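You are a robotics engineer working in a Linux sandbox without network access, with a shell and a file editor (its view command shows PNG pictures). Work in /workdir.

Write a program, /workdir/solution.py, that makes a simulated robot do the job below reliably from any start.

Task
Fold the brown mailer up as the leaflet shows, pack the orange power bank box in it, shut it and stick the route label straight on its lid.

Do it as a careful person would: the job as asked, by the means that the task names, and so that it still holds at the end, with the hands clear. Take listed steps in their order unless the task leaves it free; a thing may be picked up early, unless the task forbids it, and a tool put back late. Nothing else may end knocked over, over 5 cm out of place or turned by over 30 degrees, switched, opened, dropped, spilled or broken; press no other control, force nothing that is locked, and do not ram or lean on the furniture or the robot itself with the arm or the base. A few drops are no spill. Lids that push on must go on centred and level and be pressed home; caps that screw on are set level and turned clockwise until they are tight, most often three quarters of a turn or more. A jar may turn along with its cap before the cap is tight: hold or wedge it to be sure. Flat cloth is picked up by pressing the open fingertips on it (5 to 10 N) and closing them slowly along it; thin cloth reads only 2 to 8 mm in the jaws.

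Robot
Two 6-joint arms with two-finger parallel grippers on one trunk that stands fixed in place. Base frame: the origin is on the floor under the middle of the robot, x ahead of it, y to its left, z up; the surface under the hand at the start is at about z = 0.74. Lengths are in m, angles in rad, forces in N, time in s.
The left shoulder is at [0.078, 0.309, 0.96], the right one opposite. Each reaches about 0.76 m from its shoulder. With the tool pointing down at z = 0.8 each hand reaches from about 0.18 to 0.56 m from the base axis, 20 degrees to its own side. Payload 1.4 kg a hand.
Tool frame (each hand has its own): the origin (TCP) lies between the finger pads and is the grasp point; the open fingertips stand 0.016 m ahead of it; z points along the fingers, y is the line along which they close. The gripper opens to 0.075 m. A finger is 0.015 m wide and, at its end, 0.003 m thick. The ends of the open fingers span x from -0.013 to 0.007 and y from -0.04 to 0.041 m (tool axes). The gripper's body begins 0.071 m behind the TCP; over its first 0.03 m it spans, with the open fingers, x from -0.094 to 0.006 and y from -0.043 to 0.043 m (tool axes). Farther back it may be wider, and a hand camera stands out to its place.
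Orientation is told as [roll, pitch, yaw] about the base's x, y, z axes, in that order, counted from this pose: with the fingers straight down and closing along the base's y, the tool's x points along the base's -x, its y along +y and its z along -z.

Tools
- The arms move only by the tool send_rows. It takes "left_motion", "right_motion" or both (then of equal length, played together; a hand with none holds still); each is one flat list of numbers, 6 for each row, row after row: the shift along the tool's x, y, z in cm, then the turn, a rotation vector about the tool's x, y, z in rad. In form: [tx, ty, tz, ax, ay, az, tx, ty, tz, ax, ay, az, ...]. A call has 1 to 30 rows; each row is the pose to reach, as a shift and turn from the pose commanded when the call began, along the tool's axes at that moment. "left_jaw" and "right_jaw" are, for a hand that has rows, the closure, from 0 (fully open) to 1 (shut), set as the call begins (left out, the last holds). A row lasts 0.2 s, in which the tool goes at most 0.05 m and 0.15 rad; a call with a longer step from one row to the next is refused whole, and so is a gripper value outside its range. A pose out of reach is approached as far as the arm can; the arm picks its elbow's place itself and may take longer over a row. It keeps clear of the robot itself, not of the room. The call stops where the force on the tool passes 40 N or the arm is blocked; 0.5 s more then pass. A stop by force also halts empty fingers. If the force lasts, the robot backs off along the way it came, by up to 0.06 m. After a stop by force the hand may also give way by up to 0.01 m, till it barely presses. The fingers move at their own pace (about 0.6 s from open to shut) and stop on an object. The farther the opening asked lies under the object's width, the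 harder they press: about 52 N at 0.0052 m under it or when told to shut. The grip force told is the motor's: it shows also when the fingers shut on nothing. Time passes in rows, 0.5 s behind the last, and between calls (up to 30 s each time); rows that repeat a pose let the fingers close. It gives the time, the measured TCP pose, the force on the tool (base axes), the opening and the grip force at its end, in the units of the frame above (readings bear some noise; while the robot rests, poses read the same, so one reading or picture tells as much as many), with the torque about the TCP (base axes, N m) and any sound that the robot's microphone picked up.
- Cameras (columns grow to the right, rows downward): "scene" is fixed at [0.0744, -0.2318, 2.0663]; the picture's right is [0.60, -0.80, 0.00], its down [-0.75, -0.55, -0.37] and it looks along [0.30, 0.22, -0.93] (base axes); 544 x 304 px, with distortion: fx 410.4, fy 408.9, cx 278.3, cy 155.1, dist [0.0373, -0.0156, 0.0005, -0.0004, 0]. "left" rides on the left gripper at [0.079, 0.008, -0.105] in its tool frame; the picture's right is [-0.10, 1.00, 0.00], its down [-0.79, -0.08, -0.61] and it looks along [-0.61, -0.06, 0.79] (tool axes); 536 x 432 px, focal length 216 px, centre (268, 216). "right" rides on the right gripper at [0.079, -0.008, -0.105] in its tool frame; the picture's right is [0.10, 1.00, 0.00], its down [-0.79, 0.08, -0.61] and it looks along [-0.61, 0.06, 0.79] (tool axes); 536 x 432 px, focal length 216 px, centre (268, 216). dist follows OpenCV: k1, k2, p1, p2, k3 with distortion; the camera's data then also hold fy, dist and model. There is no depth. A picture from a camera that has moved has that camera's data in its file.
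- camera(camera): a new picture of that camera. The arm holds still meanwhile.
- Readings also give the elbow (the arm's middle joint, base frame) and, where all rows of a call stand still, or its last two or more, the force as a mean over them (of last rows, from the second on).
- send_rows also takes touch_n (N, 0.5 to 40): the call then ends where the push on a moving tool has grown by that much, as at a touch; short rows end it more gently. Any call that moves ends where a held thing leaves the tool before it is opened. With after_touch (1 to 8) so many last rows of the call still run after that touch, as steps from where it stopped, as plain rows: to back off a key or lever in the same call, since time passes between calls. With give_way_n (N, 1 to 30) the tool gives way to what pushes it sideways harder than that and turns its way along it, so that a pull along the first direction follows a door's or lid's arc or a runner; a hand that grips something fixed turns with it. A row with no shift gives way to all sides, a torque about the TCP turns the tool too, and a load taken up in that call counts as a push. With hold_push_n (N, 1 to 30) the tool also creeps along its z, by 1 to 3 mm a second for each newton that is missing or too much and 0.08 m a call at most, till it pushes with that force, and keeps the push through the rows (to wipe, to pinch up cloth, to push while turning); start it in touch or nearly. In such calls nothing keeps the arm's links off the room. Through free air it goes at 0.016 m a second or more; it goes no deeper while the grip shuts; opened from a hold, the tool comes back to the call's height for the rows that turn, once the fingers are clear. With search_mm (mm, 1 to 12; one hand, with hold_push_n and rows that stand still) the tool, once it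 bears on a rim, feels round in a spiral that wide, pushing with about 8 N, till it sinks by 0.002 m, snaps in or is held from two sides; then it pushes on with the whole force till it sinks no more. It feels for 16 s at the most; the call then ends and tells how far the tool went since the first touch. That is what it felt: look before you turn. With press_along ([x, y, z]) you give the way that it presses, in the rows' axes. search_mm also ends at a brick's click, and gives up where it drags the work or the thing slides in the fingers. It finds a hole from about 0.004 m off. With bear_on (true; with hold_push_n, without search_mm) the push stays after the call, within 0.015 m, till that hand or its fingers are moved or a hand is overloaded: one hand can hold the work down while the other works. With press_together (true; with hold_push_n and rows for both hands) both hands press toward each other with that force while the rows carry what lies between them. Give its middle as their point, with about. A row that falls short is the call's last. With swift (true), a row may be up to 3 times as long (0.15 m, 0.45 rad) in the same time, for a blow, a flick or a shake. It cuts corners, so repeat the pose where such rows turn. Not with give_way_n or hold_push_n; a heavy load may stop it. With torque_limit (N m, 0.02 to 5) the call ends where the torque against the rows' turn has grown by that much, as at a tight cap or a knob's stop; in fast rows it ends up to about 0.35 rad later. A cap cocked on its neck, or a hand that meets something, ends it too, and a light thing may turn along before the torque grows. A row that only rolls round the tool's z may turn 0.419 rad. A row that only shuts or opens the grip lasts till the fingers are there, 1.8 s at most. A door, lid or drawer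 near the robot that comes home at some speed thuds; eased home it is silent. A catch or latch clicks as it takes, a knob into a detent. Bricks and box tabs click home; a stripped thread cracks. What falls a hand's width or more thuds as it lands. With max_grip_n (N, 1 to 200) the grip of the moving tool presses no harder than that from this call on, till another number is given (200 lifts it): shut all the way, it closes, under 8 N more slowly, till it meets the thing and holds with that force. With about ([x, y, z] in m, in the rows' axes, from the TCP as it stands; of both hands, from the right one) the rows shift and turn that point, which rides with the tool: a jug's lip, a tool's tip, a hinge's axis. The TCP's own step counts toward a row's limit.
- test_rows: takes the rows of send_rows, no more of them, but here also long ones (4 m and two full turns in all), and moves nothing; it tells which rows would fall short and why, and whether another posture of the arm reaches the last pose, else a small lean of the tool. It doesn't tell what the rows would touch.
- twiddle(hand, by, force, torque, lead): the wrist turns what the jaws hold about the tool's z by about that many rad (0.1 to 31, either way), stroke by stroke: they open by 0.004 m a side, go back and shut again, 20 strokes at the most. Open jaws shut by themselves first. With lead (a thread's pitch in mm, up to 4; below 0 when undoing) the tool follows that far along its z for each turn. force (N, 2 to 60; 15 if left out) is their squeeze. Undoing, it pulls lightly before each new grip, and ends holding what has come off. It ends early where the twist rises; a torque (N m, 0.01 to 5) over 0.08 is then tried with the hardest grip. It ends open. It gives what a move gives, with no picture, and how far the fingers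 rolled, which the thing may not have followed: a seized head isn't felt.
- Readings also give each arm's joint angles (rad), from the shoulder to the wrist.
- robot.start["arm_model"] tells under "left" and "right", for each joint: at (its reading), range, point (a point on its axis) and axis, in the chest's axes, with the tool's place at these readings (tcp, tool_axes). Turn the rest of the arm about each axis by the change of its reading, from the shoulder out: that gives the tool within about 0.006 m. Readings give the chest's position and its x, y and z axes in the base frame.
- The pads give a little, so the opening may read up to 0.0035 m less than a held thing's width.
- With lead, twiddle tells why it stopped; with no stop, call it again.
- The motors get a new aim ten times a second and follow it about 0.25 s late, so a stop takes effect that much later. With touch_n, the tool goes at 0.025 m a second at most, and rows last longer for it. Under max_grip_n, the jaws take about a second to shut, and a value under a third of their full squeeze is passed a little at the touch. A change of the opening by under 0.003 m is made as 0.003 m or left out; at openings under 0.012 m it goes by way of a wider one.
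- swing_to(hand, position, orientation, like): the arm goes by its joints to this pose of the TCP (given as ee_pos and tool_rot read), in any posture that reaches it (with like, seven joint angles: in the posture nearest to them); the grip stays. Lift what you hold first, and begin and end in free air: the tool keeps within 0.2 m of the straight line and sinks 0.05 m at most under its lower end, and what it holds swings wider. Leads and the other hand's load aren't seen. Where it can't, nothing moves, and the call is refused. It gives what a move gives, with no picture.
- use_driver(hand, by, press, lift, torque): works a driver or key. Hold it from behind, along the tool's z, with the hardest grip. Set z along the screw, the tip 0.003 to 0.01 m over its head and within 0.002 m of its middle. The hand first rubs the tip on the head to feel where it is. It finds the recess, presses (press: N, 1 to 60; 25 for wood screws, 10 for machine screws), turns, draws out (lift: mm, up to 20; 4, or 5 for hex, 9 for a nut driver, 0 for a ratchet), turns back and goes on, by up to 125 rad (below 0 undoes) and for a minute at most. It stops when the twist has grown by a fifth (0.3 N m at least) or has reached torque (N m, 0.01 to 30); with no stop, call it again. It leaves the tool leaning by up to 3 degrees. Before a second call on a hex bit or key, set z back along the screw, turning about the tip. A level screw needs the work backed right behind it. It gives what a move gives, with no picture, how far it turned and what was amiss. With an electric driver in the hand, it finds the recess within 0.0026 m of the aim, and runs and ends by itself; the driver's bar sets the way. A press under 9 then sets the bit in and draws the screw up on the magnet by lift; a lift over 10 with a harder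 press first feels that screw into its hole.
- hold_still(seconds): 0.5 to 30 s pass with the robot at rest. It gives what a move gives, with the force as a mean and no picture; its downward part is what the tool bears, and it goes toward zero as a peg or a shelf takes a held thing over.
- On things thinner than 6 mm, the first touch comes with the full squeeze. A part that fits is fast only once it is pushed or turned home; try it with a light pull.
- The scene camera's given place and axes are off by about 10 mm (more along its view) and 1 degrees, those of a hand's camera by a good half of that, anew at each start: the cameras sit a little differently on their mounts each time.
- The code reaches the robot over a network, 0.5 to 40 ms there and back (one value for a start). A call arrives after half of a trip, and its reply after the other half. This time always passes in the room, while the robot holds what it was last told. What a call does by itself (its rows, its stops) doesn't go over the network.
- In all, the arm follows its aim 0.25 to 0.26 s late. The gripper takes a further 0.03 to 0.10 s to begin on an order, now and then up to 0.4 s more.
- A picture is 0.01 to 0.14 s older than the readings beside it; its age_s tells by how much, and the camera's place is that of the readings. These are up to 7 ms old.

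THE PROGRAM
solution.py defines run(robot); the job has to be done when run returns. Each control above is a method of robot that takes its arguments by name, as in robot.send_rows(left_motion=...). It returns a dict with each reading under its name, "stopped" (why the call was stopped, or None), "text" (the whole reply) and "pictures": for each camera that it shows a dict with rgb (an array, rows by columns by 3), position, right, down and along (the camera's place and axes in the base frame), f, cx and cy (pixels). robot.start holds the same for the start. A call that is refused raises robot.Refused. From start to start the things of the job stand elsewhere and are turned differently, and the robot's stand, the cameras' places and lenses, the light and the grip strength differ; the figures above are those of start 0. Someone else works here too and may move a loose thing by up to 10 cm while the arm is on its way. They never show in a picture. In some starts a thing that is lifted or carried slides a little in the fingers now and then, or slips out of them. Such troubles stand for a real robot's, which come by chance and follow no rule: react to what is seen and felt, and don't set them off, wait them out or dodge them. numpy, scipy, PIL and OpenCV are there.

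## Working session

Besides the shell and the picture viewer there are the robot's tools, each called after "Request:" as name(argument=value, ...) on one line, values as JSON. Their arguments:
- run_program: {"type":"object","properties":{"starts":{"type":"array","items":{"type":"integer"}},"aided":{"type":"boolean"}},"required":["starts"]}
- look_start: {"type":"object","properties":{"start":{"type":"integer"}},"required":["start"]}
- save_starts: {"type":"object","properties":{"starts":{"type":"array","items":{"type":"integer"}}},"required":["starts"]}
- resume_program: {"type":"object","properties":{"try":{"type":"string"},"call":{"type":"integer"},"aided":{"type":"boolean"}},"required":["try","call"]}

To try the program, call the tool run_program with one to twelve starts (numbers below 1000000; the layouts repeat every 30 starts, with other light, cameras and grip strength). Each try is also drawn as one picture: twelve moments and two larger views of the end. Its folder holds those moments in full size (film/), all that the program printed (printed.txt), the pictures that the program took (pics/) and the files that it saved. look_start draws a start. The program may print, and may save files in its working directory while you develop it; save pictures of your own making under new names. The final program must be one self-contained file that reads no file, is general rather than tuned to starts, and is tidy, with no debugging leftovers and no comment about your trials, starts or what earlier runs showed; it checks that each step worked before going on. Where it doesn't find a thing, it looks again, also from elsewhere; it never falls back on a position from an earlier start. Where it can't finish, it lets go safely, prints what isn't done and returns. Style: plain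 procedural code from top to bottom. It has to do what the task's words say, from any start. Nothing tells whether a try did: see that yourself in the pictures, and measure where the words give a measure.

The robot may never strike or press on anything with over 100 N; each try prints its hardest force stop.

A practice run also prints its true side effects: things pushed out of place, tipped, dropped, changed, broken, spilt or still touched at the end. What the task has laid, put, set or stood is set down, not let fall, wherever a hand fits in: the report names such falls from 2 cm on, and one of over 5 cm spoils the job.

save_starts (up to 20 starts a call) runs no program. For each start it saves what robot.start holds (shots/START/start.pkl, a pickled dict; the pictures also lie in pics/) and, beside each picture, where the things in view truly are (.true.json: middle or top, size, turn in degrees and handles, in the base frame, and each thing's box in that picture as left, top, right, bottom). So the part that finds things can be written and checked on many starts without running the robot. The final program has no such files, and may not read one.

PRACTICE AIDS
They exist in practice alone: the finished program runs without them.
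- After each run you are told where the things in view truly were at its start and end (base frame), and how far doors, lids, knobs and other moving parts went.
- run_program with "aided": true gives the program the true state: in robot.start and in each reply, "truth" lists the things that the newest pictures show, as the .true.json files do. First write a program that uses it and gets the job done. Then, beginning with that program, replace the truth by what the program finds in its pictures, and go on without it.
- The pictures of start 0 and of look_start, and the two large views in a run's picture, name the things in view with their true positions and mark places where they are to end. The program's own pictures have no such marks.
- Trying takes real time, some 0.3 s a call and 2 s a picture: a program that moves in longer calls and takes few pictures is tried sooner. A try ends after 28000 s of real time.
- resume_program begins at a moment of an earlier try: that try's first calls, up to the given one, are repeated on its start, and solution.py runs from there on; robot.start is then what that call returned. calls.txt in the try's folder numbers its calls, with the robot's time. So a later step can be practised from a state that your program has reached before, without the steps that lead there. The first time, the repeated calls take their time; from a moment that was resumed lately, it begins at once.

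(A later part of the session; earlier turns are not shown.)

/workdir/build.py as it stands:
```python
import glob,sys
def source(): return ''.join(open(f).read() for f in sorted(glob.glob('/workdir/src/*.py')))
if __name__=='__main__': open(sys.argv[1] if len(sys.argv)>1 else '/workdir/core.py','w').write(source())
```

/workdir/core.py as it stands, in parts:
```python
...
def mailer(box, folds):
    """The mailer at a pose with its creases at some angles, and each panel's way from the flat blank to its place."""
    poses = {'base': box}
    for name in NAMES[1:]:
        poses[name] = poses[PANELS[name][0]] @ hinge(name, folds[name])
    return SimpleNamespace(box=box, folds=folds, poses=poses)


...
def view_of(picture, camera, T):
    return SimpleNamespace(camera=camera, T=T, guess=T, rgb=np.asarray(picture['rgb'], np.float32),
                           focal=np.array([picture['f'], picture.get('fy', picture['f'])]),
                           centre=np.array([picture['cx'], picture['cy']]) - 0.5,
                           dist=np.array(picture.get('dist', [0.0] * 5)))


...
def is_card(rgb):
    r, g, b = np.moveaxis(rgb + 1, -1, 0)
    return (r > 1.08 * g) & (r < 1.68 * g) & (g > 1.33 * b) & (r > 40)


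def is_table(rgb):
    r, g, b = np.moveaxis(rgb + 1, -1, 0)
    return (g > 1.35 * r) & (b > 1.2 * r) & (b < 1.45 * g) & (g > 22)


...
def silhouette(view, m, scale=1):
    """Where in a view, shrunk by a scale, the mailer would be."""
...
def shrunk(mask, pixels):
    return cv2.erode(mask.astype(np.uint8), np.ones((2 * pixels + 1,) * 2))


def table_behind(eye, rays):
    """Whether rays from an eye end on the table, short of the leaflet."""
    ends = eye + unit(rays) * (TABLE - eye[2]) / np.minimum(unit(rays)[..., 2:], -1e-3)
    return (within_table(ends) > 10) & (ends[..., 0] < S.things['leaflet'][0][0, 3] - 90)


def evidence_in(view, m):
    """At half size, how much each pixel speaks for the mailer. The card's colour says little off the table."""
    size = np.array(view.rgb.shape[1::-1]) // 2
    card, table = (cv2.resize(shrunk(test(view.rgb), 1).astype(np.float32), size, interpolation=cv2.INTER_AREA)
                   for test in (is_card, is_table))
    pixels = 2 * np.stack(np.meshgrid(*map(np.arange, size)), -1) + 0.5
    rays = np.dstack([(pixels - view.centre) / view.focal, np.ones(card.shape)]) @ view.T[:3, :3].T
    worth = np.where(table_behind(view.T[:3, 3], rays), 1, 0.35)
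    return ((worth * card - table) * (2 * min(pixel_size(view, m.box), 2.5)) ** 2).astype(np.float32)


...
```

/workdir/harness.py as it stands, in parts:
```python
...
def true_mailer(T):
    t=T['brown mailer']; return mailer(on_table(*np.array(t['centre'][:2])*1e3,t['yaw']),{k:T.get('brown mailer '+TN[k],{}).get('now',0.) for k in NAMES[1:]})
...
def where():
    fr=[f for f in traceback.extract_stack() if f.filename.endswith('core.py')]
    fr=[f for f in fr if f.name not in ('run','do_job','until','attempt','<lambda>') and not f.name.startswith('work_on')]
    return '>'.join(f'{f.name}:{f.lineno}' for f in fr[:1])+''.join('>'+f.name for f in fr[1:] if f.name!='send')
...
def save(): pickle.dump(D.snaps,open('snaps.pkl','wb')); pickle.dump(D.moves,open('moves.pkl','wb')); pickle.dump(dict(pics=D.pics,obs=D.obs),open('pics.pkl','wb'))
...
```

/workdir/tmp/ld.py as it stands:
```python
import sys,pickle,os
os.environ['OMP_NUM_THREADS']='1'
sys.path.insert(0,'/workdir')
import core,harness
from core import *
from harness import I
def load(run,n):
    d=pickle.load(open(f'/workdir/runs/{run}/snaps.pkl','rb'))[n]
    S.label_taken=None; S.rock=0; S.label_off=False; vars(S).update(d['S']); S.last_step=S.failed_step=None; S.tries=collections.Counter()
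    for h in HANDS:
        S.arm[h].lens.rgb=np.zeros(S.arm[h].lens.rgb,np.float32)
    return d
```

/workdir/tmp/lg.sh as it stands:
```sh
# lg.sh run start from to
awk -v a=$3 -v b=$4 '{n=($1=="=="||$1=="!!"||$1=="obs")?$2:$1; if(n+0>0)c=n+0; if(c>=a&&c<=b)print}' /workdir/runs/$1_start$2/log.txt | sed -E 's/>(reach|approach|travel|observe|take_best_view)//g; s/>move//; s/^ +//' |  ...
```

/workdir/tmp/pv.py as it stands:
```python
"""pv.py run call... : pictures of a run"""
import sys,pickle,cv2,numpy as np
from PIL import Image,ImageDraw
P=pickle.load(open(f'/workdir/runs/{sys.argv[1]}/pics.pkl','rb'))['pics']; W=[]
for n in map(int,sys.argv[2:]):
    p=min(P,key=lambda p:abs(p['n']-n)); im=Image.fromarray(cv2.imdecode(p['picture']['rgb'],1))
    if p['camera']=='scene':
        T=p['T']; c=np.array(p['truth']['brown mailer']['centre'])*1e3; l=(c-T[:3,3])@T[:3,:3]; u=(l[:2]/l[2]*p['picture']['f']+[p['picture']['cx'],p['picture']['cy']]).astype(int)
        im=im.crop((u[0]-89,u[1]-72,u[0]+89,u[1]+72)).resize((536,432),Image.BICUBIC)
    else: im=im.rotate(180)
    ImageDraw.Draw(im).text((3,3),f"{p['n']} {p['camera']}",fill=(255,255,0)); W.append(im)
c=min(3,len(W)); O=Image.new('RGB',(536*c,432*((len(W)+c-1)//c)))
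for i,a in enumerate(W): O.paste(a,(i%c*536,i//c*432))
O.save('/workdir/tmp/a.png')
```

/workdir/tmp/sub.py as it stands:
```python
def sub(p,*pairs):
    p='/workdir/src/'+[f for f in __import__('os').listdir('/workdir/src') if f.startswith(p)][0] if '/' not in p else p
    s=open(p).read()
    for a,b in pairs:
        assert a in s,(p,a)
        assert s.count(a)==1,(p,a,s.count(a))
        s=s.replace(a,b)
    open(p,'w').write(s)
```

```bash
cd /workdir && grep -n '^==\|^!!\|obs' runs/099_start137/log.txt | head -90 | cut -c1-120
```

```text
50:== 79 park_bank at (424,-51,-90) t=132 cpu=18
61:== 90 pinch_front at (424,-51,-90) t=156 cpu=19
64:  obs 93 sr err(-0,0,-0) fr-0/-0
73:  102 fold_walls:2799>pinch_front>observe>take_best_view>travel r(-31,-90,62)e(-1,-2,-2)g75/0 
74:  obs 104 sr err(-0,-1,-0) fr15/-7
75:== 104 pinch_front at (426,-51,-90) t=182 cpu=20
78:  obs 107 sr err(0,-0,-0) fr15/-6
87:  116 fold_walls:2799>pinch_front>observe>take_best_view>travel r(-31,-88,58)e(-1,-2,-2)g75/0 
88:  obs 118 sr err(-1,-1,-0) fr25/1
89:== 118 pinch_front at (426,-50,-90) t=209 cpu=21
92:  obs 121 sr err(0,0,-0) fr25/1
100:  129 fold_walls:2799>pinch_front>observe>take_best_view>travel r(-33,-86,64)e(-1,-1,0)g74/0 
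101:  obs 131 sr err(-0,0,-0) fr30/-6
102:== 131 pinch_front at (426,-51,-90) t=236 cpu=22
105:  obs 134 sr err(0,1,-0) fr30/-6
114:  143 fold_walls:2799>pinch_front>observe>take_best_view>travel r(-32,-88,60)e(-1,-2,-0)g75/0 
115:  obs 145 sr err(-0,-0,-0) fr30/2
116:== 145 pinch_front at (426,-51,-90) t=264 cpu=24
119:  obs 148 sr err(0,1,-0) fr30/2
127:  156 fold_walls:2799>pinch_front>observe>take_best_view>travel r(-31,-87,64)e(-1,-3,-0)g75/0 
128:  obs 158 sr err(-1,-1,-0) fr31/11
129:== 158 pinch_front at (425,-50,-90) t=290 cpu=25
132:  obs 161 sr err(-0,0,-0) fr31/12
141:  170 fold_walls:2799>pinch_front>observe>take_best_view>travel r(-32,-84,68)e(0,-2,-1)g74/0 
142:  obs 172 sr err(-1,-0,-1) fr31/-2
143:== 172 pinch_front at (425,-50,-91) t=318 cpu=26
146:  obs 175 sr err(-0,1,-1) fr31/-2
154:  183 fold_walls:2799>pinch_front>observe>take_best_view>travel r(-31,-88,62)e(-2,-2,-0)g75/0 
155:  obs 185 sr err(-1,-1,0) fr31/-7
156:== 185 pinch_front at (424,-50,-91) t=345 cpu=27
159:  obs 188 sr err(-0,-0,0) fr31/-7
167:  196 fold_walls:2799>pinch_front>observe>take_best_view>travel r(-32,-88,58)e(-2,-0,-2)g75/0 
168:  obs 198 sr err(-1,-1,0) fr31/3
169:== 198 pinch_front at (423,-50,-91) t=372 cpu=28
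172:  obs 201 sr err(-0,0,0) fr31/3
181:  210 fold_walls:2799>pinch_front>observe>take_best_view>travel r(-33,-87,66)e(-1,1,1)g75/0 
182:  obs 212 sr err(-1,-1,0) fr31/-5
183:== 212 pinch_front at (423,-50,-91) t=400 cpu=29
186:  obs 215 sr err(-0,0,0) fr31/-6
195:  224 fold_walls:2799>pinch_front>observe>take_best_view>travel r(-31,-88,61)e(-2,-2,0)g75/0 
196:  obs 226 sr err(-1,-1,0) fr31/4
197:== 226 pinch_front at (422,-50,-91) t=428 cpu=30
200:  obs 229 sr err(-0,0,0) fr31/4
209:  238 fold_walls:2799>pinch_front>observe>take_best_view>travel r(-32,-86,67)e(0,-1,1)g75/0 
210:  obs 240 sr err(-1,-1,0) fr31/-3
211:== 240 pinch_front at (422,-50,-91) t=455 cpu=31
214:  obs 243 sr err(-1,0,0) fr31/-3
222:  251 fold_walls:2799>pinch_front>observe>take_best_view>travel r(-32,-87,61)e(-1,-0,-1)g75/0 
223:  obs 253 sr err(-0,-0,0) fr31/6
224:== 253 shove_blank at (422,-50,-91) t=482 cpu=33
227:  obs 257 sl err(0,0,0) fr31/6
229:  obs 260 sl err(-0,0,-0) fr31/6
230:== 260 pinch_front at (435,-139,-87) t=503 cpu=35
233:  obs 264 slr err(-1,0,-0) fr31/6
237:!! 267 pinch_front went wrong: stopped in row 4 (right hand): the force on the tool passed its limit at 40 N (the re
243:  273 fold_walls:2799>take_stock>observe>take_best_view>travel r(9,-5,55)e(-3,-1,-3)g75/0 
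244:  274 fold_walls:2799>take_stock>observe>take_best_view>travel>command_anew 
245:  obs 277 slr err(0,-0,-0) 
249:  281 fold_walls:2799>take_stock>observe>take_best_view>travel r(8,-6,54)e(-3,0,-5)g75/0 
250:  obs 283 sr err(-1,-0,-0) fr31/18
251:== 283 pinch_front at (435,-138,-87) t=537 cpu=39
254:  obs 286 sr err(-1,0,-0) fr31/19
263:  295 fold_walls:2799>pinch_front>observe>take_best_view>travel r(-32,-84,71)e(-3,-2,-1)g75/0 
264:  obs 297 sr err(-1,0,-0) fr31/8
265:== 297 pinch_front at (434,-138,-87) t=565 cpu=40
268:  obs 300 sr err(-1,1,-0) fr31/8
277:  309 fold_walls:2799>pinch_front>observe>take_best_view>travel r(-32,-85,66)e(-2,-3,-1)g74/0 
278:  obs 311 sr err(-1,-0,-0) fr31/8
279:== 311 pinch_front at (433,-138,-87) t=593 cpu=41
282:  obs 314 sr err(-1,0,-0) fr31/8
291:  323 fold_walls:2799>pinch_front>observe>take_best_view>travel r(-34,-84,66)e(-2,-0,-2)g74/0 
292:  obs 325 sr err(-1,-0,-0) fr31/8
293:== 325 pinch_front at (433,-138,-87) t=621 cpu=42
296:  obs 328 sr err(-1,0,-0) fr31/8
305:  337 fold_walls:2799>pinch_front>observe>take_best_view>travel r(-33,-85,68)e(-2,-1,1)g74/0 
306:  obs 339 sr err(-0,0,-0) fr31/18
307:== 339 pinch_front at (432,-138,-87) t=649 cpu=43
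310:  obs 342 sr err(-0,1,-0) fr31/18
319:  351 fold_walls:2799>pinch_front>observe>take_best_view>travel r(-34,-82,72)e(-1,-1,0)g75/0 
320:  obs 353 sr err(-0,-0,-0) fr32/10
321:== 353 pinch_front at (432,-138,-87) t=677 cpu=44
324:  obs 356 sr err(-0,0,-0) fr32/11
333:  365 fold_walls:2799>pinch_front>observe>take_best_view>travel r(-32,-84,69)e(-2,-3,0)g75/0 
334:  obs 367 sr err(-1,0,-0) fr32/20
335:== 367 pinch_front at (431,-137,-87) t=705 cpu=45
338:  obs 370 sr err(-0,1,-1) fr32/21
347:  379 fold_walls:2799>pinch_front>observe>take_best_view>travel r(-3,-91,90)e(-1,-1,-1)g74/0 
348:  obs 381 sr err(-0,-0,-1) 
349:== 381 carry_by_front (430,60,0) at (431,-138,-88) t=732 cpu=47
352:  obs 385 sl err(0,0,-1) 
```

```bash
cd /workdir/tmp && for c in 104 118 172; do python rt.py 099_start137 $c; done; python rt.py 099_start137 131; cp a.png b.png; python pv.py 099_start137 130 131 381; python - <<'E'
from PIL import Image
a=Image.open('/workdir/tmp/a.png'); b=Image.open('/workdir/tmp/b.png')
o=Image.new('RGB',(1608,864)); o.paste(a,(0,0)); o.paste(b.rotate(180),(0,432)); o.save('/workdir/tmp/a.png')
E
```

```text
sr {'front': (8, -6, 15)} count 415 share 0.92 cover [57429, 44466] true [57279, 40339] misfit [0. 0.]
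sr {'front': (1, 1, 25)} count 403 share 0.92 cover [57129, 41865] true [56955, 36935] misfit [0. 0.]
sr {'front': (19, 20, 31)} count 406 share 0.94 cover [56350, 41695] true [56099, 40546] misfit [0. 0.]
sr {'front': (9, -6, 30)} count 403 share 0.93 cover [56852, 44666] true [56563, 38727] misfit [0. 0.]
```

View /workdir/tmp/a.png

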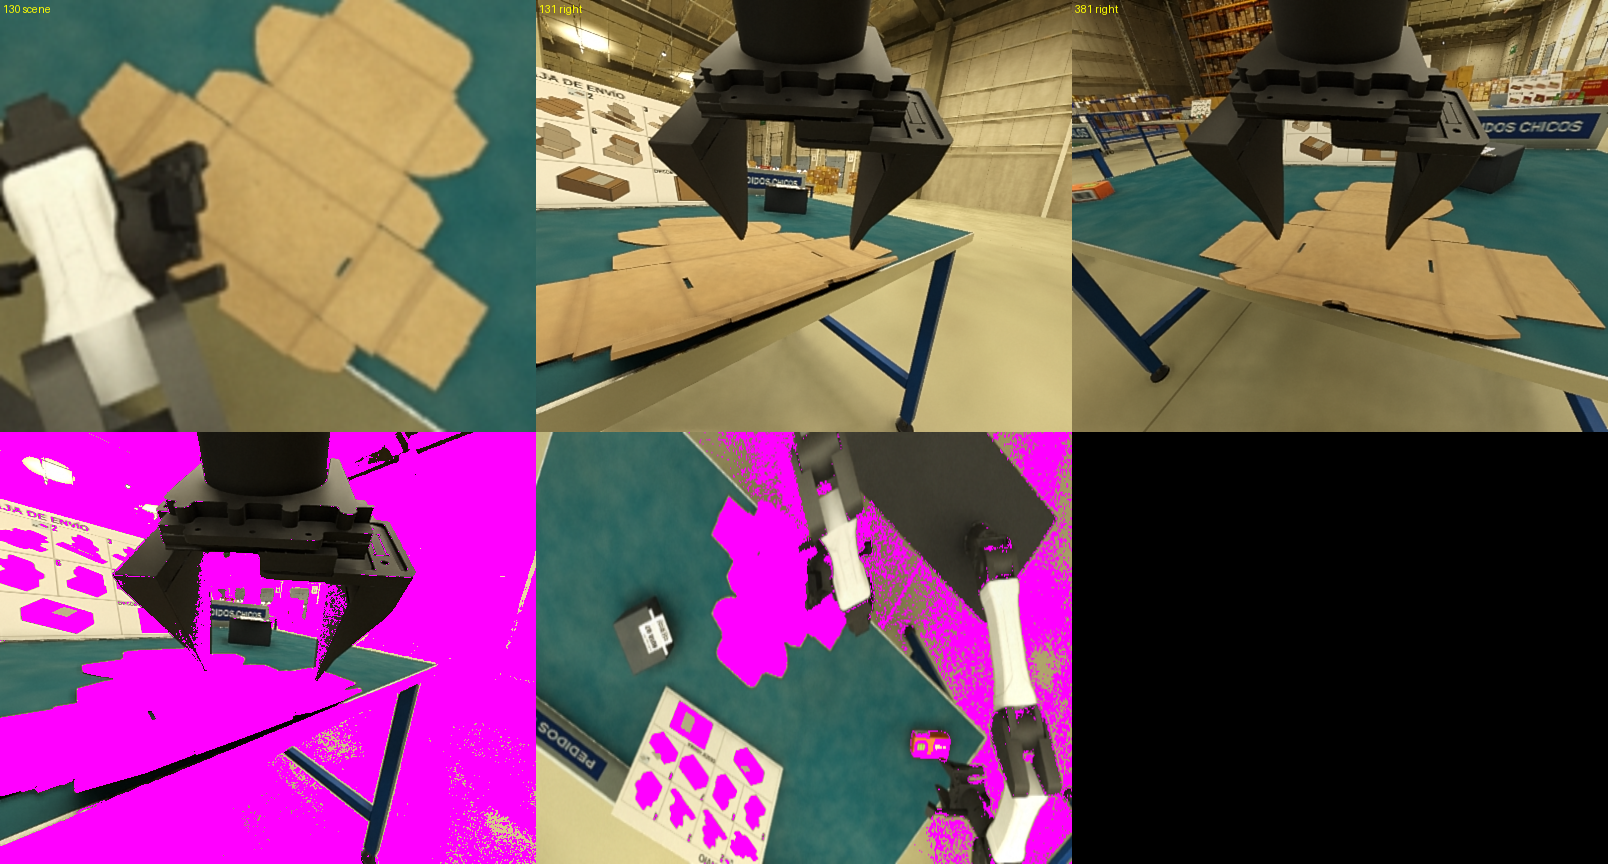

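```bash
cd /workdir/tmp && cat reg.py; cat > t_col.py <<'E'
import sys,glob; sys.path.insert(0,'/workdir/tmp')
from ld import *
for run in sorted(glob.glob('/workdir/runs/09[89]_start*')):
    try: P=pickle.load(open(run+'/pics.pkl','rb'))['pics']; sn=pickle.load(open(run+'/snaps.pkl','rb'))
    except Exception: continue
    load(run.split('/')[-1],max(sn)); rows={}
    for p in [p for p in P if p['n']>min(sn)][::4]:
        v=view_of(dict(p['picture'],rgb=cv2.imdecode(p['picture']['rgb'],1)),p['camera'],p['T'])
        m=harness.true_mailer(p['truth']); sil=silhouette(v,m); ins=shrunk(sil,4)>0; out=cv2.dilate(sil,np.ones((15,15)))==0; near=cv2.dilate(sil,np.ones((91,91)))>0
        c=is_card(v.rgb); rg=(v.rgb[...,0]+1)/(v.rgb[...,1]+1)
        if (ins&c).sum()<500: continue
        med=np.median(rg[ins&c]); o=out&near&~is_table(v.rgb)
        rows.setdefault(p['camera'][0]=='s',[]).append([med,np.percentile(rg[ins&c],10),(c&o).sum()/(o.sum()+1),(c&o&(rg>1+0.65*(med-1))).sum()/(o.sum()+1),(rg[ins&c]>1+0.65*(med-1)).mean()])
    print(run[-12:],*[('scene' if k else 'hand')+str(np.round(np.mean(r,0),2).tolist())+' max %.2f %.2f'%tuple(np.percentile(r,90,axis=0)[2:4]) for k,r in sorted(rows.items())])
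E
python t_col.py
```

```text
"""reg.py old|new run... : replay the recorded tracker inputs"""
import sys,importlib,pickle,os,collections
os.environ['OMP_NUM_THREADS']='1'
sys.path[:0]=['/workdir','/workdir/tmp']
import numpy as np,cv2
C=importlib.import_module('core_old' if sys.argv[1]=='old' else 'core')
import harness
out=[]
for run in sys.argv[2:]:
    sn=pickle.load(open(f'/workdir/runs/{run}/snaps.pkl','rb')); d=pickle.load(open(f'/workdir/runs/{run}/pics.pkl','rb')); P={p['n']:p for p in d['pics']}
    G=collections.defaultdict(list)
    for o in d['obs']: G[o['n']].append(o)
    for n,os_ in G.items():
        if not [k for k in sn if k<=n]: continue
        vars(C.S).update(sn[max(k for k in sn if k<=n)]['S'])
        ps=[P[k] for k in range(n-os_[0]['count']+1,n+1)]
        if not (os_[0]['spread'][6:]>4).any(): continue
        vs=[C.view_of(dict(p['picture'],rgb=cv2.imdecode(p['picture']['rgb'],1)),p['camera'],p['T']) for p in ps]
        def one(o):
            f=C.track_mailer(vs,C.mailer(o['box'],o['folds']),o['spread']); return 30*f.count+sum(C.cover(v,f.mailer) for v in vs),f
        f=max(map(one,os_),key=lambda x:x[0])[1]; t=harness.true_mailer(ps[-1]['truth'])
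        for k,s in zip(C.NAMES[1:],os_[0]['spread'][6:]):
            if s>4 and 'brown mailer '+harness.TN[k] in ps[-1]['fresh']|ps[0]['fresh']: out.append((run,n,k,t.folds[k],f.mailer.folds[k]))
pickle.dump(out,open(f'/workdir/tmp/reg_{sys.argv[1]}.pkl','wb'))
/098_start60 hand[1.3, 1.24, 0.25, 0.1, 0.98] max 0.48 0.17 scene[1.31, 1.26, 0.44, 0.06, 0.95] max 0.51 0.08
/098_start63 hand[1.29, 1.25, 0.22, 0.07, 0.99] max 0.50 0.16 scene[1.23, 1.19, 0.09, 0.06, 0.98] max 0.12 0.09
/098_start68 hand[1.23, 1.21, 0.4, 0.08, 1.0] max 0.70 0.14 scene[1.19, 1.17, 0.09, 0.06, 0.99] max 0.10 0.07
/098_start71 hand[1.24, 1.2, 0.1, 0.04, 0.99] max 0.31 0.11 scene[1.26, 1.19, 0.53, 0.02, 0.89] max 0.67 0.05
/098_start74 hand[1.31, 1.25, 0.25, 0.08, 0.98] max 0.48 0.21 scene[1.24, 1.19, 0.13, 0.05, 0.96] max 0.16 0.06
/098_start83 hand[1.25, 1.22, 0.22, 0.1, 1.0] max 0.58 0.20 scene[1.22, 1.19, 0.1, 0.06, 0.98] max 0.14 0.09
099_start121 hand[1.33, 1.28, 0.29, 0.09, 0.99] max 0.48 0.17 scene[1.28, 1.25, 0.28, 0.05, 0.98] max 0.44 0.08
099_start123 hand[1.33, 1.29, 0.23, 0.08, 0.99] max 0.46 0.14 scene[1.26, 1.22, 0.15, 0.06, 0.97] max 0.15 0.07
099_start124 hand[1.25, 1.21, 0.14, 0.06, 0.99] max 0.24 0.11 scene[1.18, 1.15, 0.07, 0.06, 0.99] max 0.12 0.09
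099_start126 hand[1.28, 1.24, 0.2, 0.07, 0.99] max 0.37 0.16 scene[1.25, 1.2, 0.1, 0.04, 0.96] max 0.15 0.09
099_start128 hand[1.22, 1.18, 0.17, 0.11, 0.97] max 0.39 0.24 scene[1.26, 1.19, 0.2, 0.08, 0.93] max 0.25 0.10
099_start133 hand[1.27, 1.22, 0.21, 0.07, 0.99] max 0.37 0.20 scene[1.28, 1.22, 0.41, 0.03, 0.95] max 0.49 0.09
099_start136 hand[1.29, 1.25, 0.3, 0.12, 0.99] max 0.44 0.27 scene[1.27, 1.21, 0.33, 0.02, 0.95] max 0.45 0.08
099_start137 hand[1.32, 1.27, 0.43, 0.06, 0.99] max 0.55 0.15 scene[1.22, 1.2, 0.28, 0.03, 0.98] max 0.37 0.04
```

```bash
cd /workdir && PYTHONPATH=tmp python - <<'E'
from sub import sub
sub('d_',('''    """At half size, how much each pixel speaks for the mailer. The card's colour says little off the table."""
    size = np.array(view.rgb.shape[1::-1]) // 2
    card, table = (cv2.resize(shrunk(test(view.rgb), 1).astype(np.float32), size, interpolation=cv2.INTER_AREA)
                   for test in (is_card, is_table))
''','''    """At half size, how much each pixel speaks for the mailer. The room is brownish too: there only the card's very hue counts."""
    size, card = np.array(view.rgb.shape[1::-1]) // 2, is_card(view.rgb)
    hue = view.rgb[..., 0] / (view.rgb[..., 1] + 1) - 1
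    alike = card & (hue > 0.65 * np.median(np.r_[hue[card & (silhouette(view, m) > 0)], 0.25]))
    card, alike, table = (cv2.resize(shrunk(mask, 1).astype(np.float32), size, interpolation=cv2.INTER_AREA)
                          for mask in (card, alike, is_table(view.rgb)))
'''),('''    worth = np.where(table_behind(view.T[:3, 3], rays), 1, 0.35)
    return ((worth * card - table) * (2''','''    card = np.where(table_behind(view.T[:3, 3], rays), card, 0.5 * alike)
    return ((card - table) * (2'''))
E
python build.py; cd tmp; sed -i "s/importlib.import_module('core_old' if sys.argv\[1\]=='old' else 'core')/importlib.import_module({'old':'core_099','new':'core'}.get(sys.argv[1],sys.argv[1]))/" reg.py
for c in 104 118 131 172 226 311; do python rt.py 099_start137 $c; done
R="099_start137 099_start136 099_start128 099_start133 099_start121 099_start124 098_start68 098_start60"
(timeout 560 python reg.py old $R &  timeout 560 python reg.py new $R; wait); ls -la reg_*.pkl
```

```text
sr {'front': (8, 9, 15)} count 419 share 0.92 cover [57978, 42522] true [57966, 41961] misfit [0. 0.]
sr {'front': (1, 23, 25)} count 415 share 0.93 cover [57541, 38172] true [57528, 37609] misfit [0. 0.]
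sr {'front': (9, 29, 30)} count 411 share 0.94 cover [57197, 39368] true [57162, 39065] misfit [0. 0.]
sr {'front': (19, 30, 31)} count 411 share 0.94 cover [56731, 41189] true [56712, 40987] misfit [0. 0.]
sr {'front': (3, 30, 31)} count 405 share 0.93 cover [57309, 36829] true [57297, 36193] misfit [0. 0.]
sr {'front': (16, 30, 31)} count 425 share 0.96 cover [57459, 43300] true [57459, 42735] misfit [0. 0.]
-rw-r--r-- 1 agent agent 16464 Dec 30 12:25 reg_new.pkl
-rw-r--r-- 1 agent agent 16464 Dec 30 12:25 reg_old.pkl
```

```bash
cd /workdir/tmp; cat > cmp.py <<'E'
import pickle,numpy as np,sys
a=pickle.load(open('reg_old.pkl','rb')); b=pickle.load(open('reg_new.pkl','rb'))
ea=np.array([abs(x[3]-x[4]) for x in a]); eb=np.array([abs(x[3]-x[4]) for x in b])
print(len(a),'mean',ea.mean().round(2),eb.mean().round(2),'>8:',(ea>8).sum(),(eb>8).sum(),'>15',(ea>15).sum(),(eb>15).sum())
for x,y,p,q in zip(a,b,ea,eb):
    if q>8 and (q>p+3 or q>12): print(x[0],x[1],x[2],'true %.0f old %.0f new %.0f'%(x[3],x[4],y[4]))
E
python cmp.py
```

```text
401 mean 3.6 2.55 >8: 38 20 >15 25 11
099_start137 742 top+ true 79 old 3 new 1
099_start136 247 front true 81 old 66 new 66
099_start136 247 back true 21 old 43 new 42
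099_start136 247 lid true 6 old -8 new -8
099_start136 532 top+ true 71 old 49 new 49
099_start136 532 inner+ true 104 old 136 new 136
099_start128 425 front ear+ true 90 old -2 new -2
099_start128 476 front ear+ true 91 old -2 new -2
099_start128 580 inner+ true 103 old 48 new 50
099_start121 218 back true 34 old 49 new 49
098_start68 208 front true 82 old 66 new 66
098_start68 208 back true 18 old 40 new 40
098_start68 216 front true 82 old 67 new 67
```

```bash
cd /workdir && cat src/j_sides.py
```

```text
# ---------------------------------------------------------------- the ears and the side walls
# The mailer lies with its front to the robot. Each hand folds the side nearer to it while the other holds the mailer.

WORKER = {'-': 'left', '+': 'right'}
FRONT_HOLD = dict(along=50, side=1, lean=-30)


def hold_way(m, mark, lifted=False):
    """The hand that holds the mailer while a side is folded; lifted, it lets a fingertip in under that side's flap."""
    if mark == '-':
        lift = moved(m, pose(32 * Z) @ m.box)
        return front_way(lift, **FRONT_HOLD, angle=76) if lifted else front_way(m, **FRONT_HOLD, press=4)
    tilt = pose(-90 * X) @ pose([0, 0, 0], turn(Y, -9)) @ pose(90 * X)
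    return side_way(moved(m, m.box @ tilt), '-', press=1) if lifted else side_way(m, '-', press=4)


def holder_stance(m, mark):
    return stance_at(OTHER[WORKER[mark]], [hold_way(m, mark)], 6)


def plan_hold(m, mark):
    ways = [shifted(hold_way(m, mark), 50 * Z), hold_way(m, mark), hold_way(m, mark, True)]
    return SimpleNamespace(room=ease(OTHER[WORKER[mark]], ways, 30)[0])


def hold(mark):
    holder = OTHER[WORKER[mark]]
    if S.arm[holder].busy:
        return
    if mark == '-':
        seize(holder, FRONT_HOLD)
        S.mailer = folded(S.mailer, {'front': 90})
    else:
        seize_side(holder, '-')
    move({holder: [hold_way(S.mailer, mark)]}, 40)


def ears(mark):
    return 'front ear' + mark, 'back ear' + mark


def ear_ways(m, name, rise_out, rise, lean, roll_out, roll):
    """A shut fingertip sweeps an ear round, from where it stands to well past square."""
    wall, out, begin = name[:-5], SIGN[name[-1]] * X, min(m.folds[name], 30)
    root = apply(m.poses[wall], CREASE[name] - 12 * OUTWARD[wall])

    def toward(angle):
        return m.poses[wall][:3, :3] @ (cos(angle) * out + sin(angle) * Z)

    def axes(share):
        height = mix(rise_out, rise, share)
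        fingers = tan(lean * share) * OUTWARD[wall] - cos(height) * out - sin(height) * Z
        return m.box[:3, :3] @ pointing(fingers, Z, -out[0] * mix(roll_out, roll, share))

    return [way(root + far * toward(begin) + behind * toward(begin - 90) + up * Z, axes(0))
            for far, behind, up in ((75, 18, 40), (37, 14, 0))] + [
        way(root + 33 * toward(angle) + 6 * toward(angle - 90), axes(np.clip((angle - 30) / 100, 0, 1)),
            push=toward(angle + 90) * angle / 70) for angle in [(begin + 40) / 2, *np.linspace(40, 153, 6)]]


def plan_ear(m, name):
    mark, blocks = name[-1], blocks_of(m, 'lid', 'wing', 'tuck', 'back')
    return search(lambda **k: [ease(WORKER[mark], ear_ways(m, name, **k), 0, blocks, holder_stance(m, mark)) + 5], 14,
                  rise_out=(42, 52, 65), rise=(40, 55, 70), lean=(-10, 0, 40), roll_out=(-30, 0, 65), roll=(-25, 0, 110))


def fold_ear(name):
    mark, hand = name[-1], WORKER[name[-1]]
    hold(mark)
    k = agreed(plan_ear(S.mailer, name))
    ways = approach(hand, lambda m: ear_ways(m, name, **k), 0)
    S.unsure = {name: 85, 'front': 85, 'back': S.mailer.folds['back']}
    move({hand: ways[:5]}, 70)
    drive({hand: ways[5:] + ways[-1:]}, 10)
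    wait(8)
    move({hand: [ways[7], ways[6], shifted(ways[5]), shifted(ways[5], 45 * SIGN[mark] * S.mailer.box[:3, 0] + 20 * Z)]}, 70)
    folds = S.mailer.folds
    observe({ear: (folds[ear], 4 + folds[ear] / 12) for ear in ears(mark)}
            | {name: (80, 30), 'back': (folds['back'] - 5, 7), 'lid': (folds['lid'], 4)}, 3, [hand])


def observe_ears(mark):
    observe(dict.fromkeys(ears(mark), (55, 30)), 3, HANDS, [dict.fromkeys(ears(mark), angle) for angle in (20, 90)])


def nudge_ways(m, rise, lean, roll):
    """A shut fingertip reaches in behind the back wall and stands it upright."""
    R = m.box[:3, :3] @ pointing(cos(rise) * X - sin(rise) * Z - tan(lean) * Y, -Y, roll)
    return [way(apply(crease_frame(m, 'back'), along * Y + 44 * ray(angle) + behind * ray(angle - 90)), R,
                push=-push * m.box[:3, 1]) for along, angle, behind, push in
            ((125, m.folds['back'], 22, 0), (68, m.folds['back'], 18, 0), (68, 92, 5, 3))]


def plan_nudge(m):
    def rooms(**k):
        ways = nudge_ways(m, **k)
        return [ease('left', ways[:2], 0, blocks_of(m)) + 8, ease('left', ways[2:], 0, blocks_of(folded(m, {'back': 92}))) + 8]
    return search(rooms, rise=(8, 20, 50), lean=(-5, 10, 35), roll=(-110, 0, 110))


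def nudge_back():
    hold('-')
    ways = reach('left', nudge_ways(S.mailer, **agreed(plan_nudge(S.mailer))), 0)
    S.unsure = {'back': 90, 'lid': S.mailer.folds['lid']}
    move({'left': ways[1:]}, 50)
    wait(2)
    move({'left': ways[1::-1]}, 60)
    observe({'back': (90, 4), 'lid': (S.mailer.folds['lid'], 4)})


def rolled_in(mark):
    return {'outer' + mark: 89.5, 'top' + mark: 81.5, 'inner' + mark: 98}


def curl_of(m, mark):
    return m.folds['top' + mark] + m.folds['inner' + mark]


def observe_roll(mark):
    observe({name: (angle, 15) for name, angle in rolled_in(mark).items()}, 3, [WORKER[mark]], [sprung(rolled_in(mark))])


def roll_ways(m, mark, rise, lean_out, lean):
    """A fingertip gets under a side flap and curls it up; then the fingers open and take the outer wall between them.

    A flap that has been rolled before, and has sprung out, is taken between them at once.
    """
    side, outer = -SIGN[mark], m.folds['outer' + mark]

    def at(p, angle, share, gap=0, push=(0, 0, 0)):
        return way(p, across(angle, side, -side * mix(lean_out, lean, share)),
                   TIP + side * (gap / 2 + 1.3) * (gap > 0) * Y, push)

    under = [at(59 * ray(a) + 6.8 * ray(a + b / 2) + 33 * ray(a + b) + 4 * ray(a + b - 90), 36, share, 0, ray(a + b + 90) * a / 60)
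             for a, b, share in ((15, 5, 0), (30, 15, 0.1), (45, 25, 0.3), (58, 38, 0.5))]
    low = 4 * np.abs(sin(lean_out)) * Z
    ways = [at([144, 0, 35], rise, 0), at(low + [138, 0, 4], rise, 0), at(low + [102, 0, 2], 40, 0)] + under
    if curl_of(m, mark) > 70:
        ways = [shifted(at(50 * ray(outer) + 8 * ray(outer - 90), 35, 0.6, 40), back=back) for back in (45, 0)]
    ways += [at(height * ray(a) + 3 * ray(a - 90), angle, share, 40, push) for a, height, angle, share, push in (
        (max(62, outer), 52, 35, 0.6, -X), (max(80, outer), 48, 48, 0.8, -X), (88, 47, 65, 1, -X - Z), (89, 42, 86, 1, -3 * Z))]
    return placed(crease_frame(m, 'outer' + mark), ways)


def fork_way(m, mark, lean, height, gap, press=0):
    """Astride a side wall, the outer finger against it."""
    side = -SIGN[mark]
    fork = way(2 * X + height * Z, across(90, side, -side * lean), TIP + side * gap / 2 * Y, -press * Z)
    return placed(crease_frame(m, 'outer' + mark), [fork])[0]


def plan_roll(m, mark):
    def rooms(**k):
        ways, around = roll_ways(m, mark, **k), (blocks_of(m, 'lid', 'wing', 'tuck'), holder_stance(m, mark))
        return [ease(WORKER[mark], ways[:-4], 0, *around) + 4,
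                ease(WORKER[mark], ways[-4:] + [fork_way(m, mark, k['lean'], 28, 28)], 30, *around) + 5,
                ease(WORKER[mark], [fork_way(m, mark, k['lean'], 13, 10, 16)], 10) + 8]
    return search(rooms, 5, rise=(40, 40, 65), lean_out=(-20, 0, 35), lean=(28, 35, 40))


def note_locked(mark):
    """A tab that has clicked into its slot keeps its side, and by the ears the front and back walls, square."""
    S.fixed |= {'front': 90, 'back': 90} | dict.fromkeys(ears(mark), 89.5) | rolled_in(mark)
    S.mailer = folded(S.mailer, S.fixed)


def seat_tab(hand, mark, lean):
    """Squeeze the doubled wall lightly and slide down it, which drags the tab into its slot."""
    move({hand: [fork_way(S.mailer, mark, lean, 20, 11)]}, 30)
    set_jaws(hand, 0, 5)
    wait(1)
    if S.arm[hand].gap < 4.5:
        raise Failed('the side wall is not between the fingers')
    for height, press in ((14, 10), (13, 16)):
        if not S.clicks:
            move({hand: [fork_way(S.mailer, mark, lean, height, 10, press)]}, 20)
            wait(1)
    move({hand: [fork_way(S.mailer, mark, lean, 14, 10, 3)]}, 20)
    set_jaws(hand, 15, 200)


def get_under_flap(mark, k):
    """One hand tips the mailer so that the other's fingertip can slip in under a side flap."""
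    hand, holder = WORKER[mark], OTHER[WORKER[mark]]
    ways = reach(hand, roll_ways(S.mailer, mark, **k), 0)
    move({hand: ways[1:2]}, 60)
    settle(hand)
    move({holder: [hold_way(S.mailer, mark, True)]}, 50)
    move({hand: ways[2:3]}, 60)
    move({holder: [shifted(hold_way(S.mailer, mark), 4 * Z), hold_way(S.mailer, mark)]}, 50)
    observe({'outer' + mark: (S.mailer.folds['outer' + mark] + 4, 4), 'inner' + mark: (S.mailer.folds['inner' + mark], 4)}, 4)
    return roll_ways(S.mailer, mark, **k)[3:]


def roll_side(mark):
    """Stand the outer wall up and roll the inner wall in over the ears, till its tab clicks into the slot."""
    hand = WORKER[mark]
    hold(mark)
    k = agreed(plan_roll(S.mailer, mark))
    if curl_of(S.mailer, mark) > 70:
        observe_roll(mark)
        ways = approach(hand, lambda m: roll_ways(m, mark, **k), 40)
    else:
        ways = get_under_flap(mark, k)
    S.unsure, lean = rolled_in(mark), k['lean']
    move({hand: ways[:-4]}, 60)
    move({hand: ways[-4:-3]}, 60, {hand: 40}, max_grip_n=200)
    move({hand: ways[-3:]}, 50)
    move({hand: [fork_way(S.mailer, mark, lean, 28, 30, 3)]}, 30, {hand: 32})
    check_arrival(hand, 22)
    drive({hand: [fork_way(S.mailer, mark, lean, 18, 30, 2)] * 2}, 10)
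    wait(6)
    move({hand: [fork_way(S.mailer, mark, lean, 19, 13)] * 3}, 30, {hand: 14}, insist=True, max_grip_n=22)
    wait(0.5)
    for _ in range(3):
        if not S.clicks:
            seat_tab(hand, mark, lean)
    let_go(hand, 26, 65)
    if S.clicks:
        note_locked(mark)
    observe_roll(mark)


def top_ways(m, mark, rise, lean, side):
    R = pointing(tan(lean) * Y - SIGN[mark] * cos(rise) * X - sin(rise) * Z, side * X)
    return placed(m.box, [way([SIGN[mark] * 84.5, -8, height], R, push=-press * Z) for height, press in ((90, 0), (61, 0), (62, 12))])


def press_side(mark):
    """Press on top of a side wall whose tab sits in the slot but has not clicked."""
    hand = WORKER[mark]
    k = agreed(search(lambda **k: [ease(hand, top_ways(S.mailer, mark, **k), 30, blocks_of(S.mailer), stance_now(OTHER[hand]))],
                      rise=(70, 90, 100), lean=(-5, 0, 15), side=[1, -1]))
    ways = approach(hand, lambda m: top_ways(m, mark, **k), 30)
    move({hand: ways}, 40)
    wait(1)
    move({hand: ways[1::-1]})


def loose_ears(mark):
    """The ears that stick out so far that they would hold the outer wall down."""
    return [name for name in ears(mark) if S.mailer.folds[name] < 77 - 3 * max(0, S.tries[fold_ear] - 6)]


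def station_for_side(mark):
    m = folded(S.mailer, {'front': 90})
    eared = dict.fromkeys(ears(mark), 90)
    planners = [lambda m: plan_hold(m, mark), lambda m: plan_roll(folded(m, eared), mark)]
    planners += [functools.partial(plan_ear, name=name) for name in loose_ears(mark)]
    if mark == '-':
        planners.append(lambda m: plan_nudge(folded(m, {**eared, 'back': 80})))
    return station(m, np.array([410, 20, -85] if mark == '-' else [410, 120, -92]), planners)


def carry_by_side(goal):
    hold('+')
    here = np.array([*S.mailer.box[:2, 3], yaw_of(S.mailer.box)])
    there = np.array([*goal[:2, 3], here[2] + wrap(yaw_of(goal) - here[2])])
    carry('left', hold_way(S.mailer, '+'), on_table(*np.linspace(here, there, 5).T), 4)
    observe(shift=6)


def work_on_side(mark):
    folds = S.mailer.folds
    if folds['outer' + mark] > 80 and curl_of(S.mailer, mark) > 160:
        if S.clicks:
            return note_locked(mark)
        if S.last_step != press_side:
            return attempt(press_side, mark)
    S.clicks = 0
    if S.last_step == roll_side and folds['outer' + mark] < 40:
        return attempt(observe_ears, mark)
    if not S.arm[OTHER[WORKER[mark]]].busy:
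        goal = station_for_side(mark)
        if goal is not S.mailer.box:
            return attempt(carry_by_front if mark == '-' else carry_by_side, goal)
    if loose_ears(mark):
        return attempt(fold_ear, loose_ears(mark)[0])
    if mark == '-' and folds['back'] < 88 and S.last_step not in (nudge_back, roll_side, observe_ears):
        return attempt(nudge_back)
    attempt(roll_side, mark)
```

```bash
cd /workdir && grep -n '^==\|^!!' runs/099_start128/log.txt | sed -n 8,60p | cut -c1-170; bash tmp/lg.sh 099 128 395 430 200
```

```text
145:== 175 fold_front at (390,156,1) t=301 cpu=35
160:== 190 raise_back at (388,155,1) t=332 cpu=37
187:== 217 fold_back at (394,147,2) t=383 cpu=40
215:== 246 carry_by_front (410,140,-75) at (394,146,2) t=427 cpu=44
229:== 261 fold_ear front ear- at (411,142,-74) t=462 cpu=48
250:== 285 fold_ear back ear- at (414,141,-74) t=507 cpu=50
264:== 301 nudge_back at (412,141,-74) t=535 cpu=52
271:== 308 roll_side - at (410,141,-73) t=548 cpu=52
310:== 349 let_go right 30 55 at (413,132,-74) t=599 cpu=54
314:== 352 carry_by_side (410,220,-92) at (413,132,-74) t=603 cpu=66
326:== 365 fold_ear front ear+ at (406,216,-92) t=631 cpu=66
340:== 381 fold_ear back ear+ at (407,217,-93) t=658 cpu=68
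354:== 397 roll_side + at (408,218,-93) t=687 cpu=69
362:!! 403 roll_side went wrong: stopped in row 4 (right hand): the force on the tool passed its limit at 40 N (the readings are from after the stop); the commanded pose 
379:== 422 observe_ears + at (417,222,-93) t=733 cpu=73
382:== 425 fold_ear front ear+ at (416,221,-93) t=738 cpu=75
402:== 448 roll_side + at (417,222,-93) t=776 cpu=76
410:!! 454 roll_side went wrong: stopped in row 5 (right hand): the force on the tool passed its limit at 40 N (the readings are from after the stop); the commanded pose 
427:== 473 observe_ears + at (424,226,-92) t=823 cpu=79
430:== 476 fold_ear front ear+ at (424,225,-91) t=828 cpu=81
450:== 499 roll_side + at (425,225,-92) t=866 cpu=83
473:!! 522 roll_side went wrong: stopped in row 2 (right hand): the force on the tool passed its limit at 40 N (the readings are from after the stop); the commanded pose 
488:== 539 roll_side + at (417,227,-92) t=930 cpu=88
515:!! 569 roll_side went wrong: stopped in row 2 (right hand): the arm was blocked; the commanded pose is now the measured one
531:== 587 roll_side + at (416,227,-91) t=1012 cpu=94
572:== 633 carry_by_side (425,130,-82) at (417,229,-91) t=1078 cpu=106
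576:== 637 let_go left 30 65 at (423,137,-81) t=1095 cpu=110
580:== 640 pack_bank at (423,137,-81) t=1103 cpu=114
596:== 658 fold_wing + at (425,135,-81) t=1134 cpu=116
621:== 685 fold_wing - at (430,133,-80) t=1182 cpu=119
648:== 714 shut_lid at (431,132,-81) t=1238 cpu=121
672:== 742 take_label at (433,133,-80) t=1282 cpu=125
683:== 752 lay_label at (433,133,-80) t=1301 cpu=126
699:== 770 rub_label at (434,133,-80) t=1334 cpu=127
710:!! 780 The label lies 3 mm and 0 degrees off its place.
711:!! 780 Done.
obs 397 slr err(-1,0,1) fe+90/94
== 397 roll_side + at (408,218,-93) t=687 cpu=69
plan 23 rise=58 lean_out=35 lean=40
398 fold_sides:2804>roll_side>get_under_flap r(232,2,36)e(-0,-1,-0)g0/40 
399 fold_sides:2804>roll_side>get_under_flap r(229,-0,5)e(-3,-4,-3)g0/40 
400 fold_sides:2804>roll_side>get_under_flap>settle r(224,3,9)e(1,1,1)g0/40 
401 fold_sides:2804>roll_side>get_under_flap>settle r(223,5,9)e(3,2,2)g0/40 
402 fold_sides:2804>roll_side>get_under_flap l(-88,-4,24)e(3,4,-0)g9/34 box(-7,8,1) tilt7
403 fold_sides:2804>roll_side>get_under_flap r(216,-4,4)e(-2,-25,-2)g0/0 L3:17 box(4,-1,-1) tilt8 stopped in row 4 (right hand): the force on the tool passed its limit at 40 N (the readings are from a
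!! 403 roll_side went wrong: stopped in row 4 (right hand): the force on the tool passed its limit at 40 N (the readings are from after the stop); the commanded pose is now the measured one
404 fold_sides:2804>with_both_hands>back_off r(213,-5,3)e(-0,0,-1)g0/0 tilt8
405 fold_sides:2804>with_both_hands>back_off>set_jaws r(213,-5,2)e(-1,0,-1)g0/0 tilt8
406 fold_sides:2804>with_both_hands>back_off r(240,-31,45)e(-1,-0,2)g0/0 tilt8
407 fold_sides:2804>with_both_hands>back_off l(-87,-5,24)e(-1,-0,-0)g9/34 tilt8
408 fold_sides:2804>with_both_hands>back_off>set_jaws l(-85,-6,24)e(-1,-0,-0)g29/0 box(-3,2,1)
409 fold_sides:2804>with_both_hands>back_off l(-92,-27,73)e(5,1,2)g29/0 
410 fold_sides:2804>take_stock l(25,86,229)e(-0,-0,-0)g29/0 
411 fold_sides:2804>take_stock>command_anew 
obs 414 slr err(-1,-0,0) fe+90/94
415 fold_sides:2804>with_both_hands>park l(-267,-231,235)e(0,1,1)g29/0 
416 fold_sides:2804>with_both_hands>park l(-266,-231,234)e(-0,0,0)g29/0 
417 fold_sides:2804>with_both_hands>park r(728,-180,253)e(-1,5,19)g0/0 
418 fold_sides:2804>with_both_hands>park>command_anew 
419 fold_sides:2804>take_stock l(-18,83,229)e(-9,38,-1)g29/0 L5:10 
420 fold_sides:2804>take_stock l(21,94,230)e(-0,-2,-0)g29/0 
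obs 422 sl err(-0,-0,0) 
== 422 observe_ears + at (417,222,-93) t=733 cpu=73
423 fold_sides:2804_ears l(78,-5,121)e(0,2,-0)g29/0 
obs 425 sl err(1,-1,0) fe+90/-2
== 425 fold_ear front ear+ at (416,221,-93) t=738 cpu=75
426 fold_sides:2804>fold_ear>hold>seize_side l(-84,-2,80)e(-1,-0,0)g36/0 
obs 428 sl err(0,-0,0) fe+90/-2
429 fold_sides:2804>fold_ear>hold>seize_side l(-83,-5,22)e(-4,-1,-2)g36/0 
430 fold_sides:2804>fold_ear>hold>seize_side>grasp>set_jaws l(-86,-1,24)e(-1,-1,-0)g9/33 
```

```bash
cd /workdir && for f in runs/09[789]_start*/log.txt; do awk -v f=${f:5:12} '/^== /{step=$3" "$4} /plan/{pl=$0} /get_under_flap [lr]/{n[step]++; a[++k]=$0} /obs/{ if(k>=3){print f, step, substr(pl,10); for(i=k-2;i<k;i++){s=a[i]; sub(/.*get_under_flap/,"",s); printf "   %s;", substr(s,1,70)}; print ""}; k=0}' $f; done | paste - - | cut -c1-230 | sort -k3,3 | head -70
```

```text
(no output)
```

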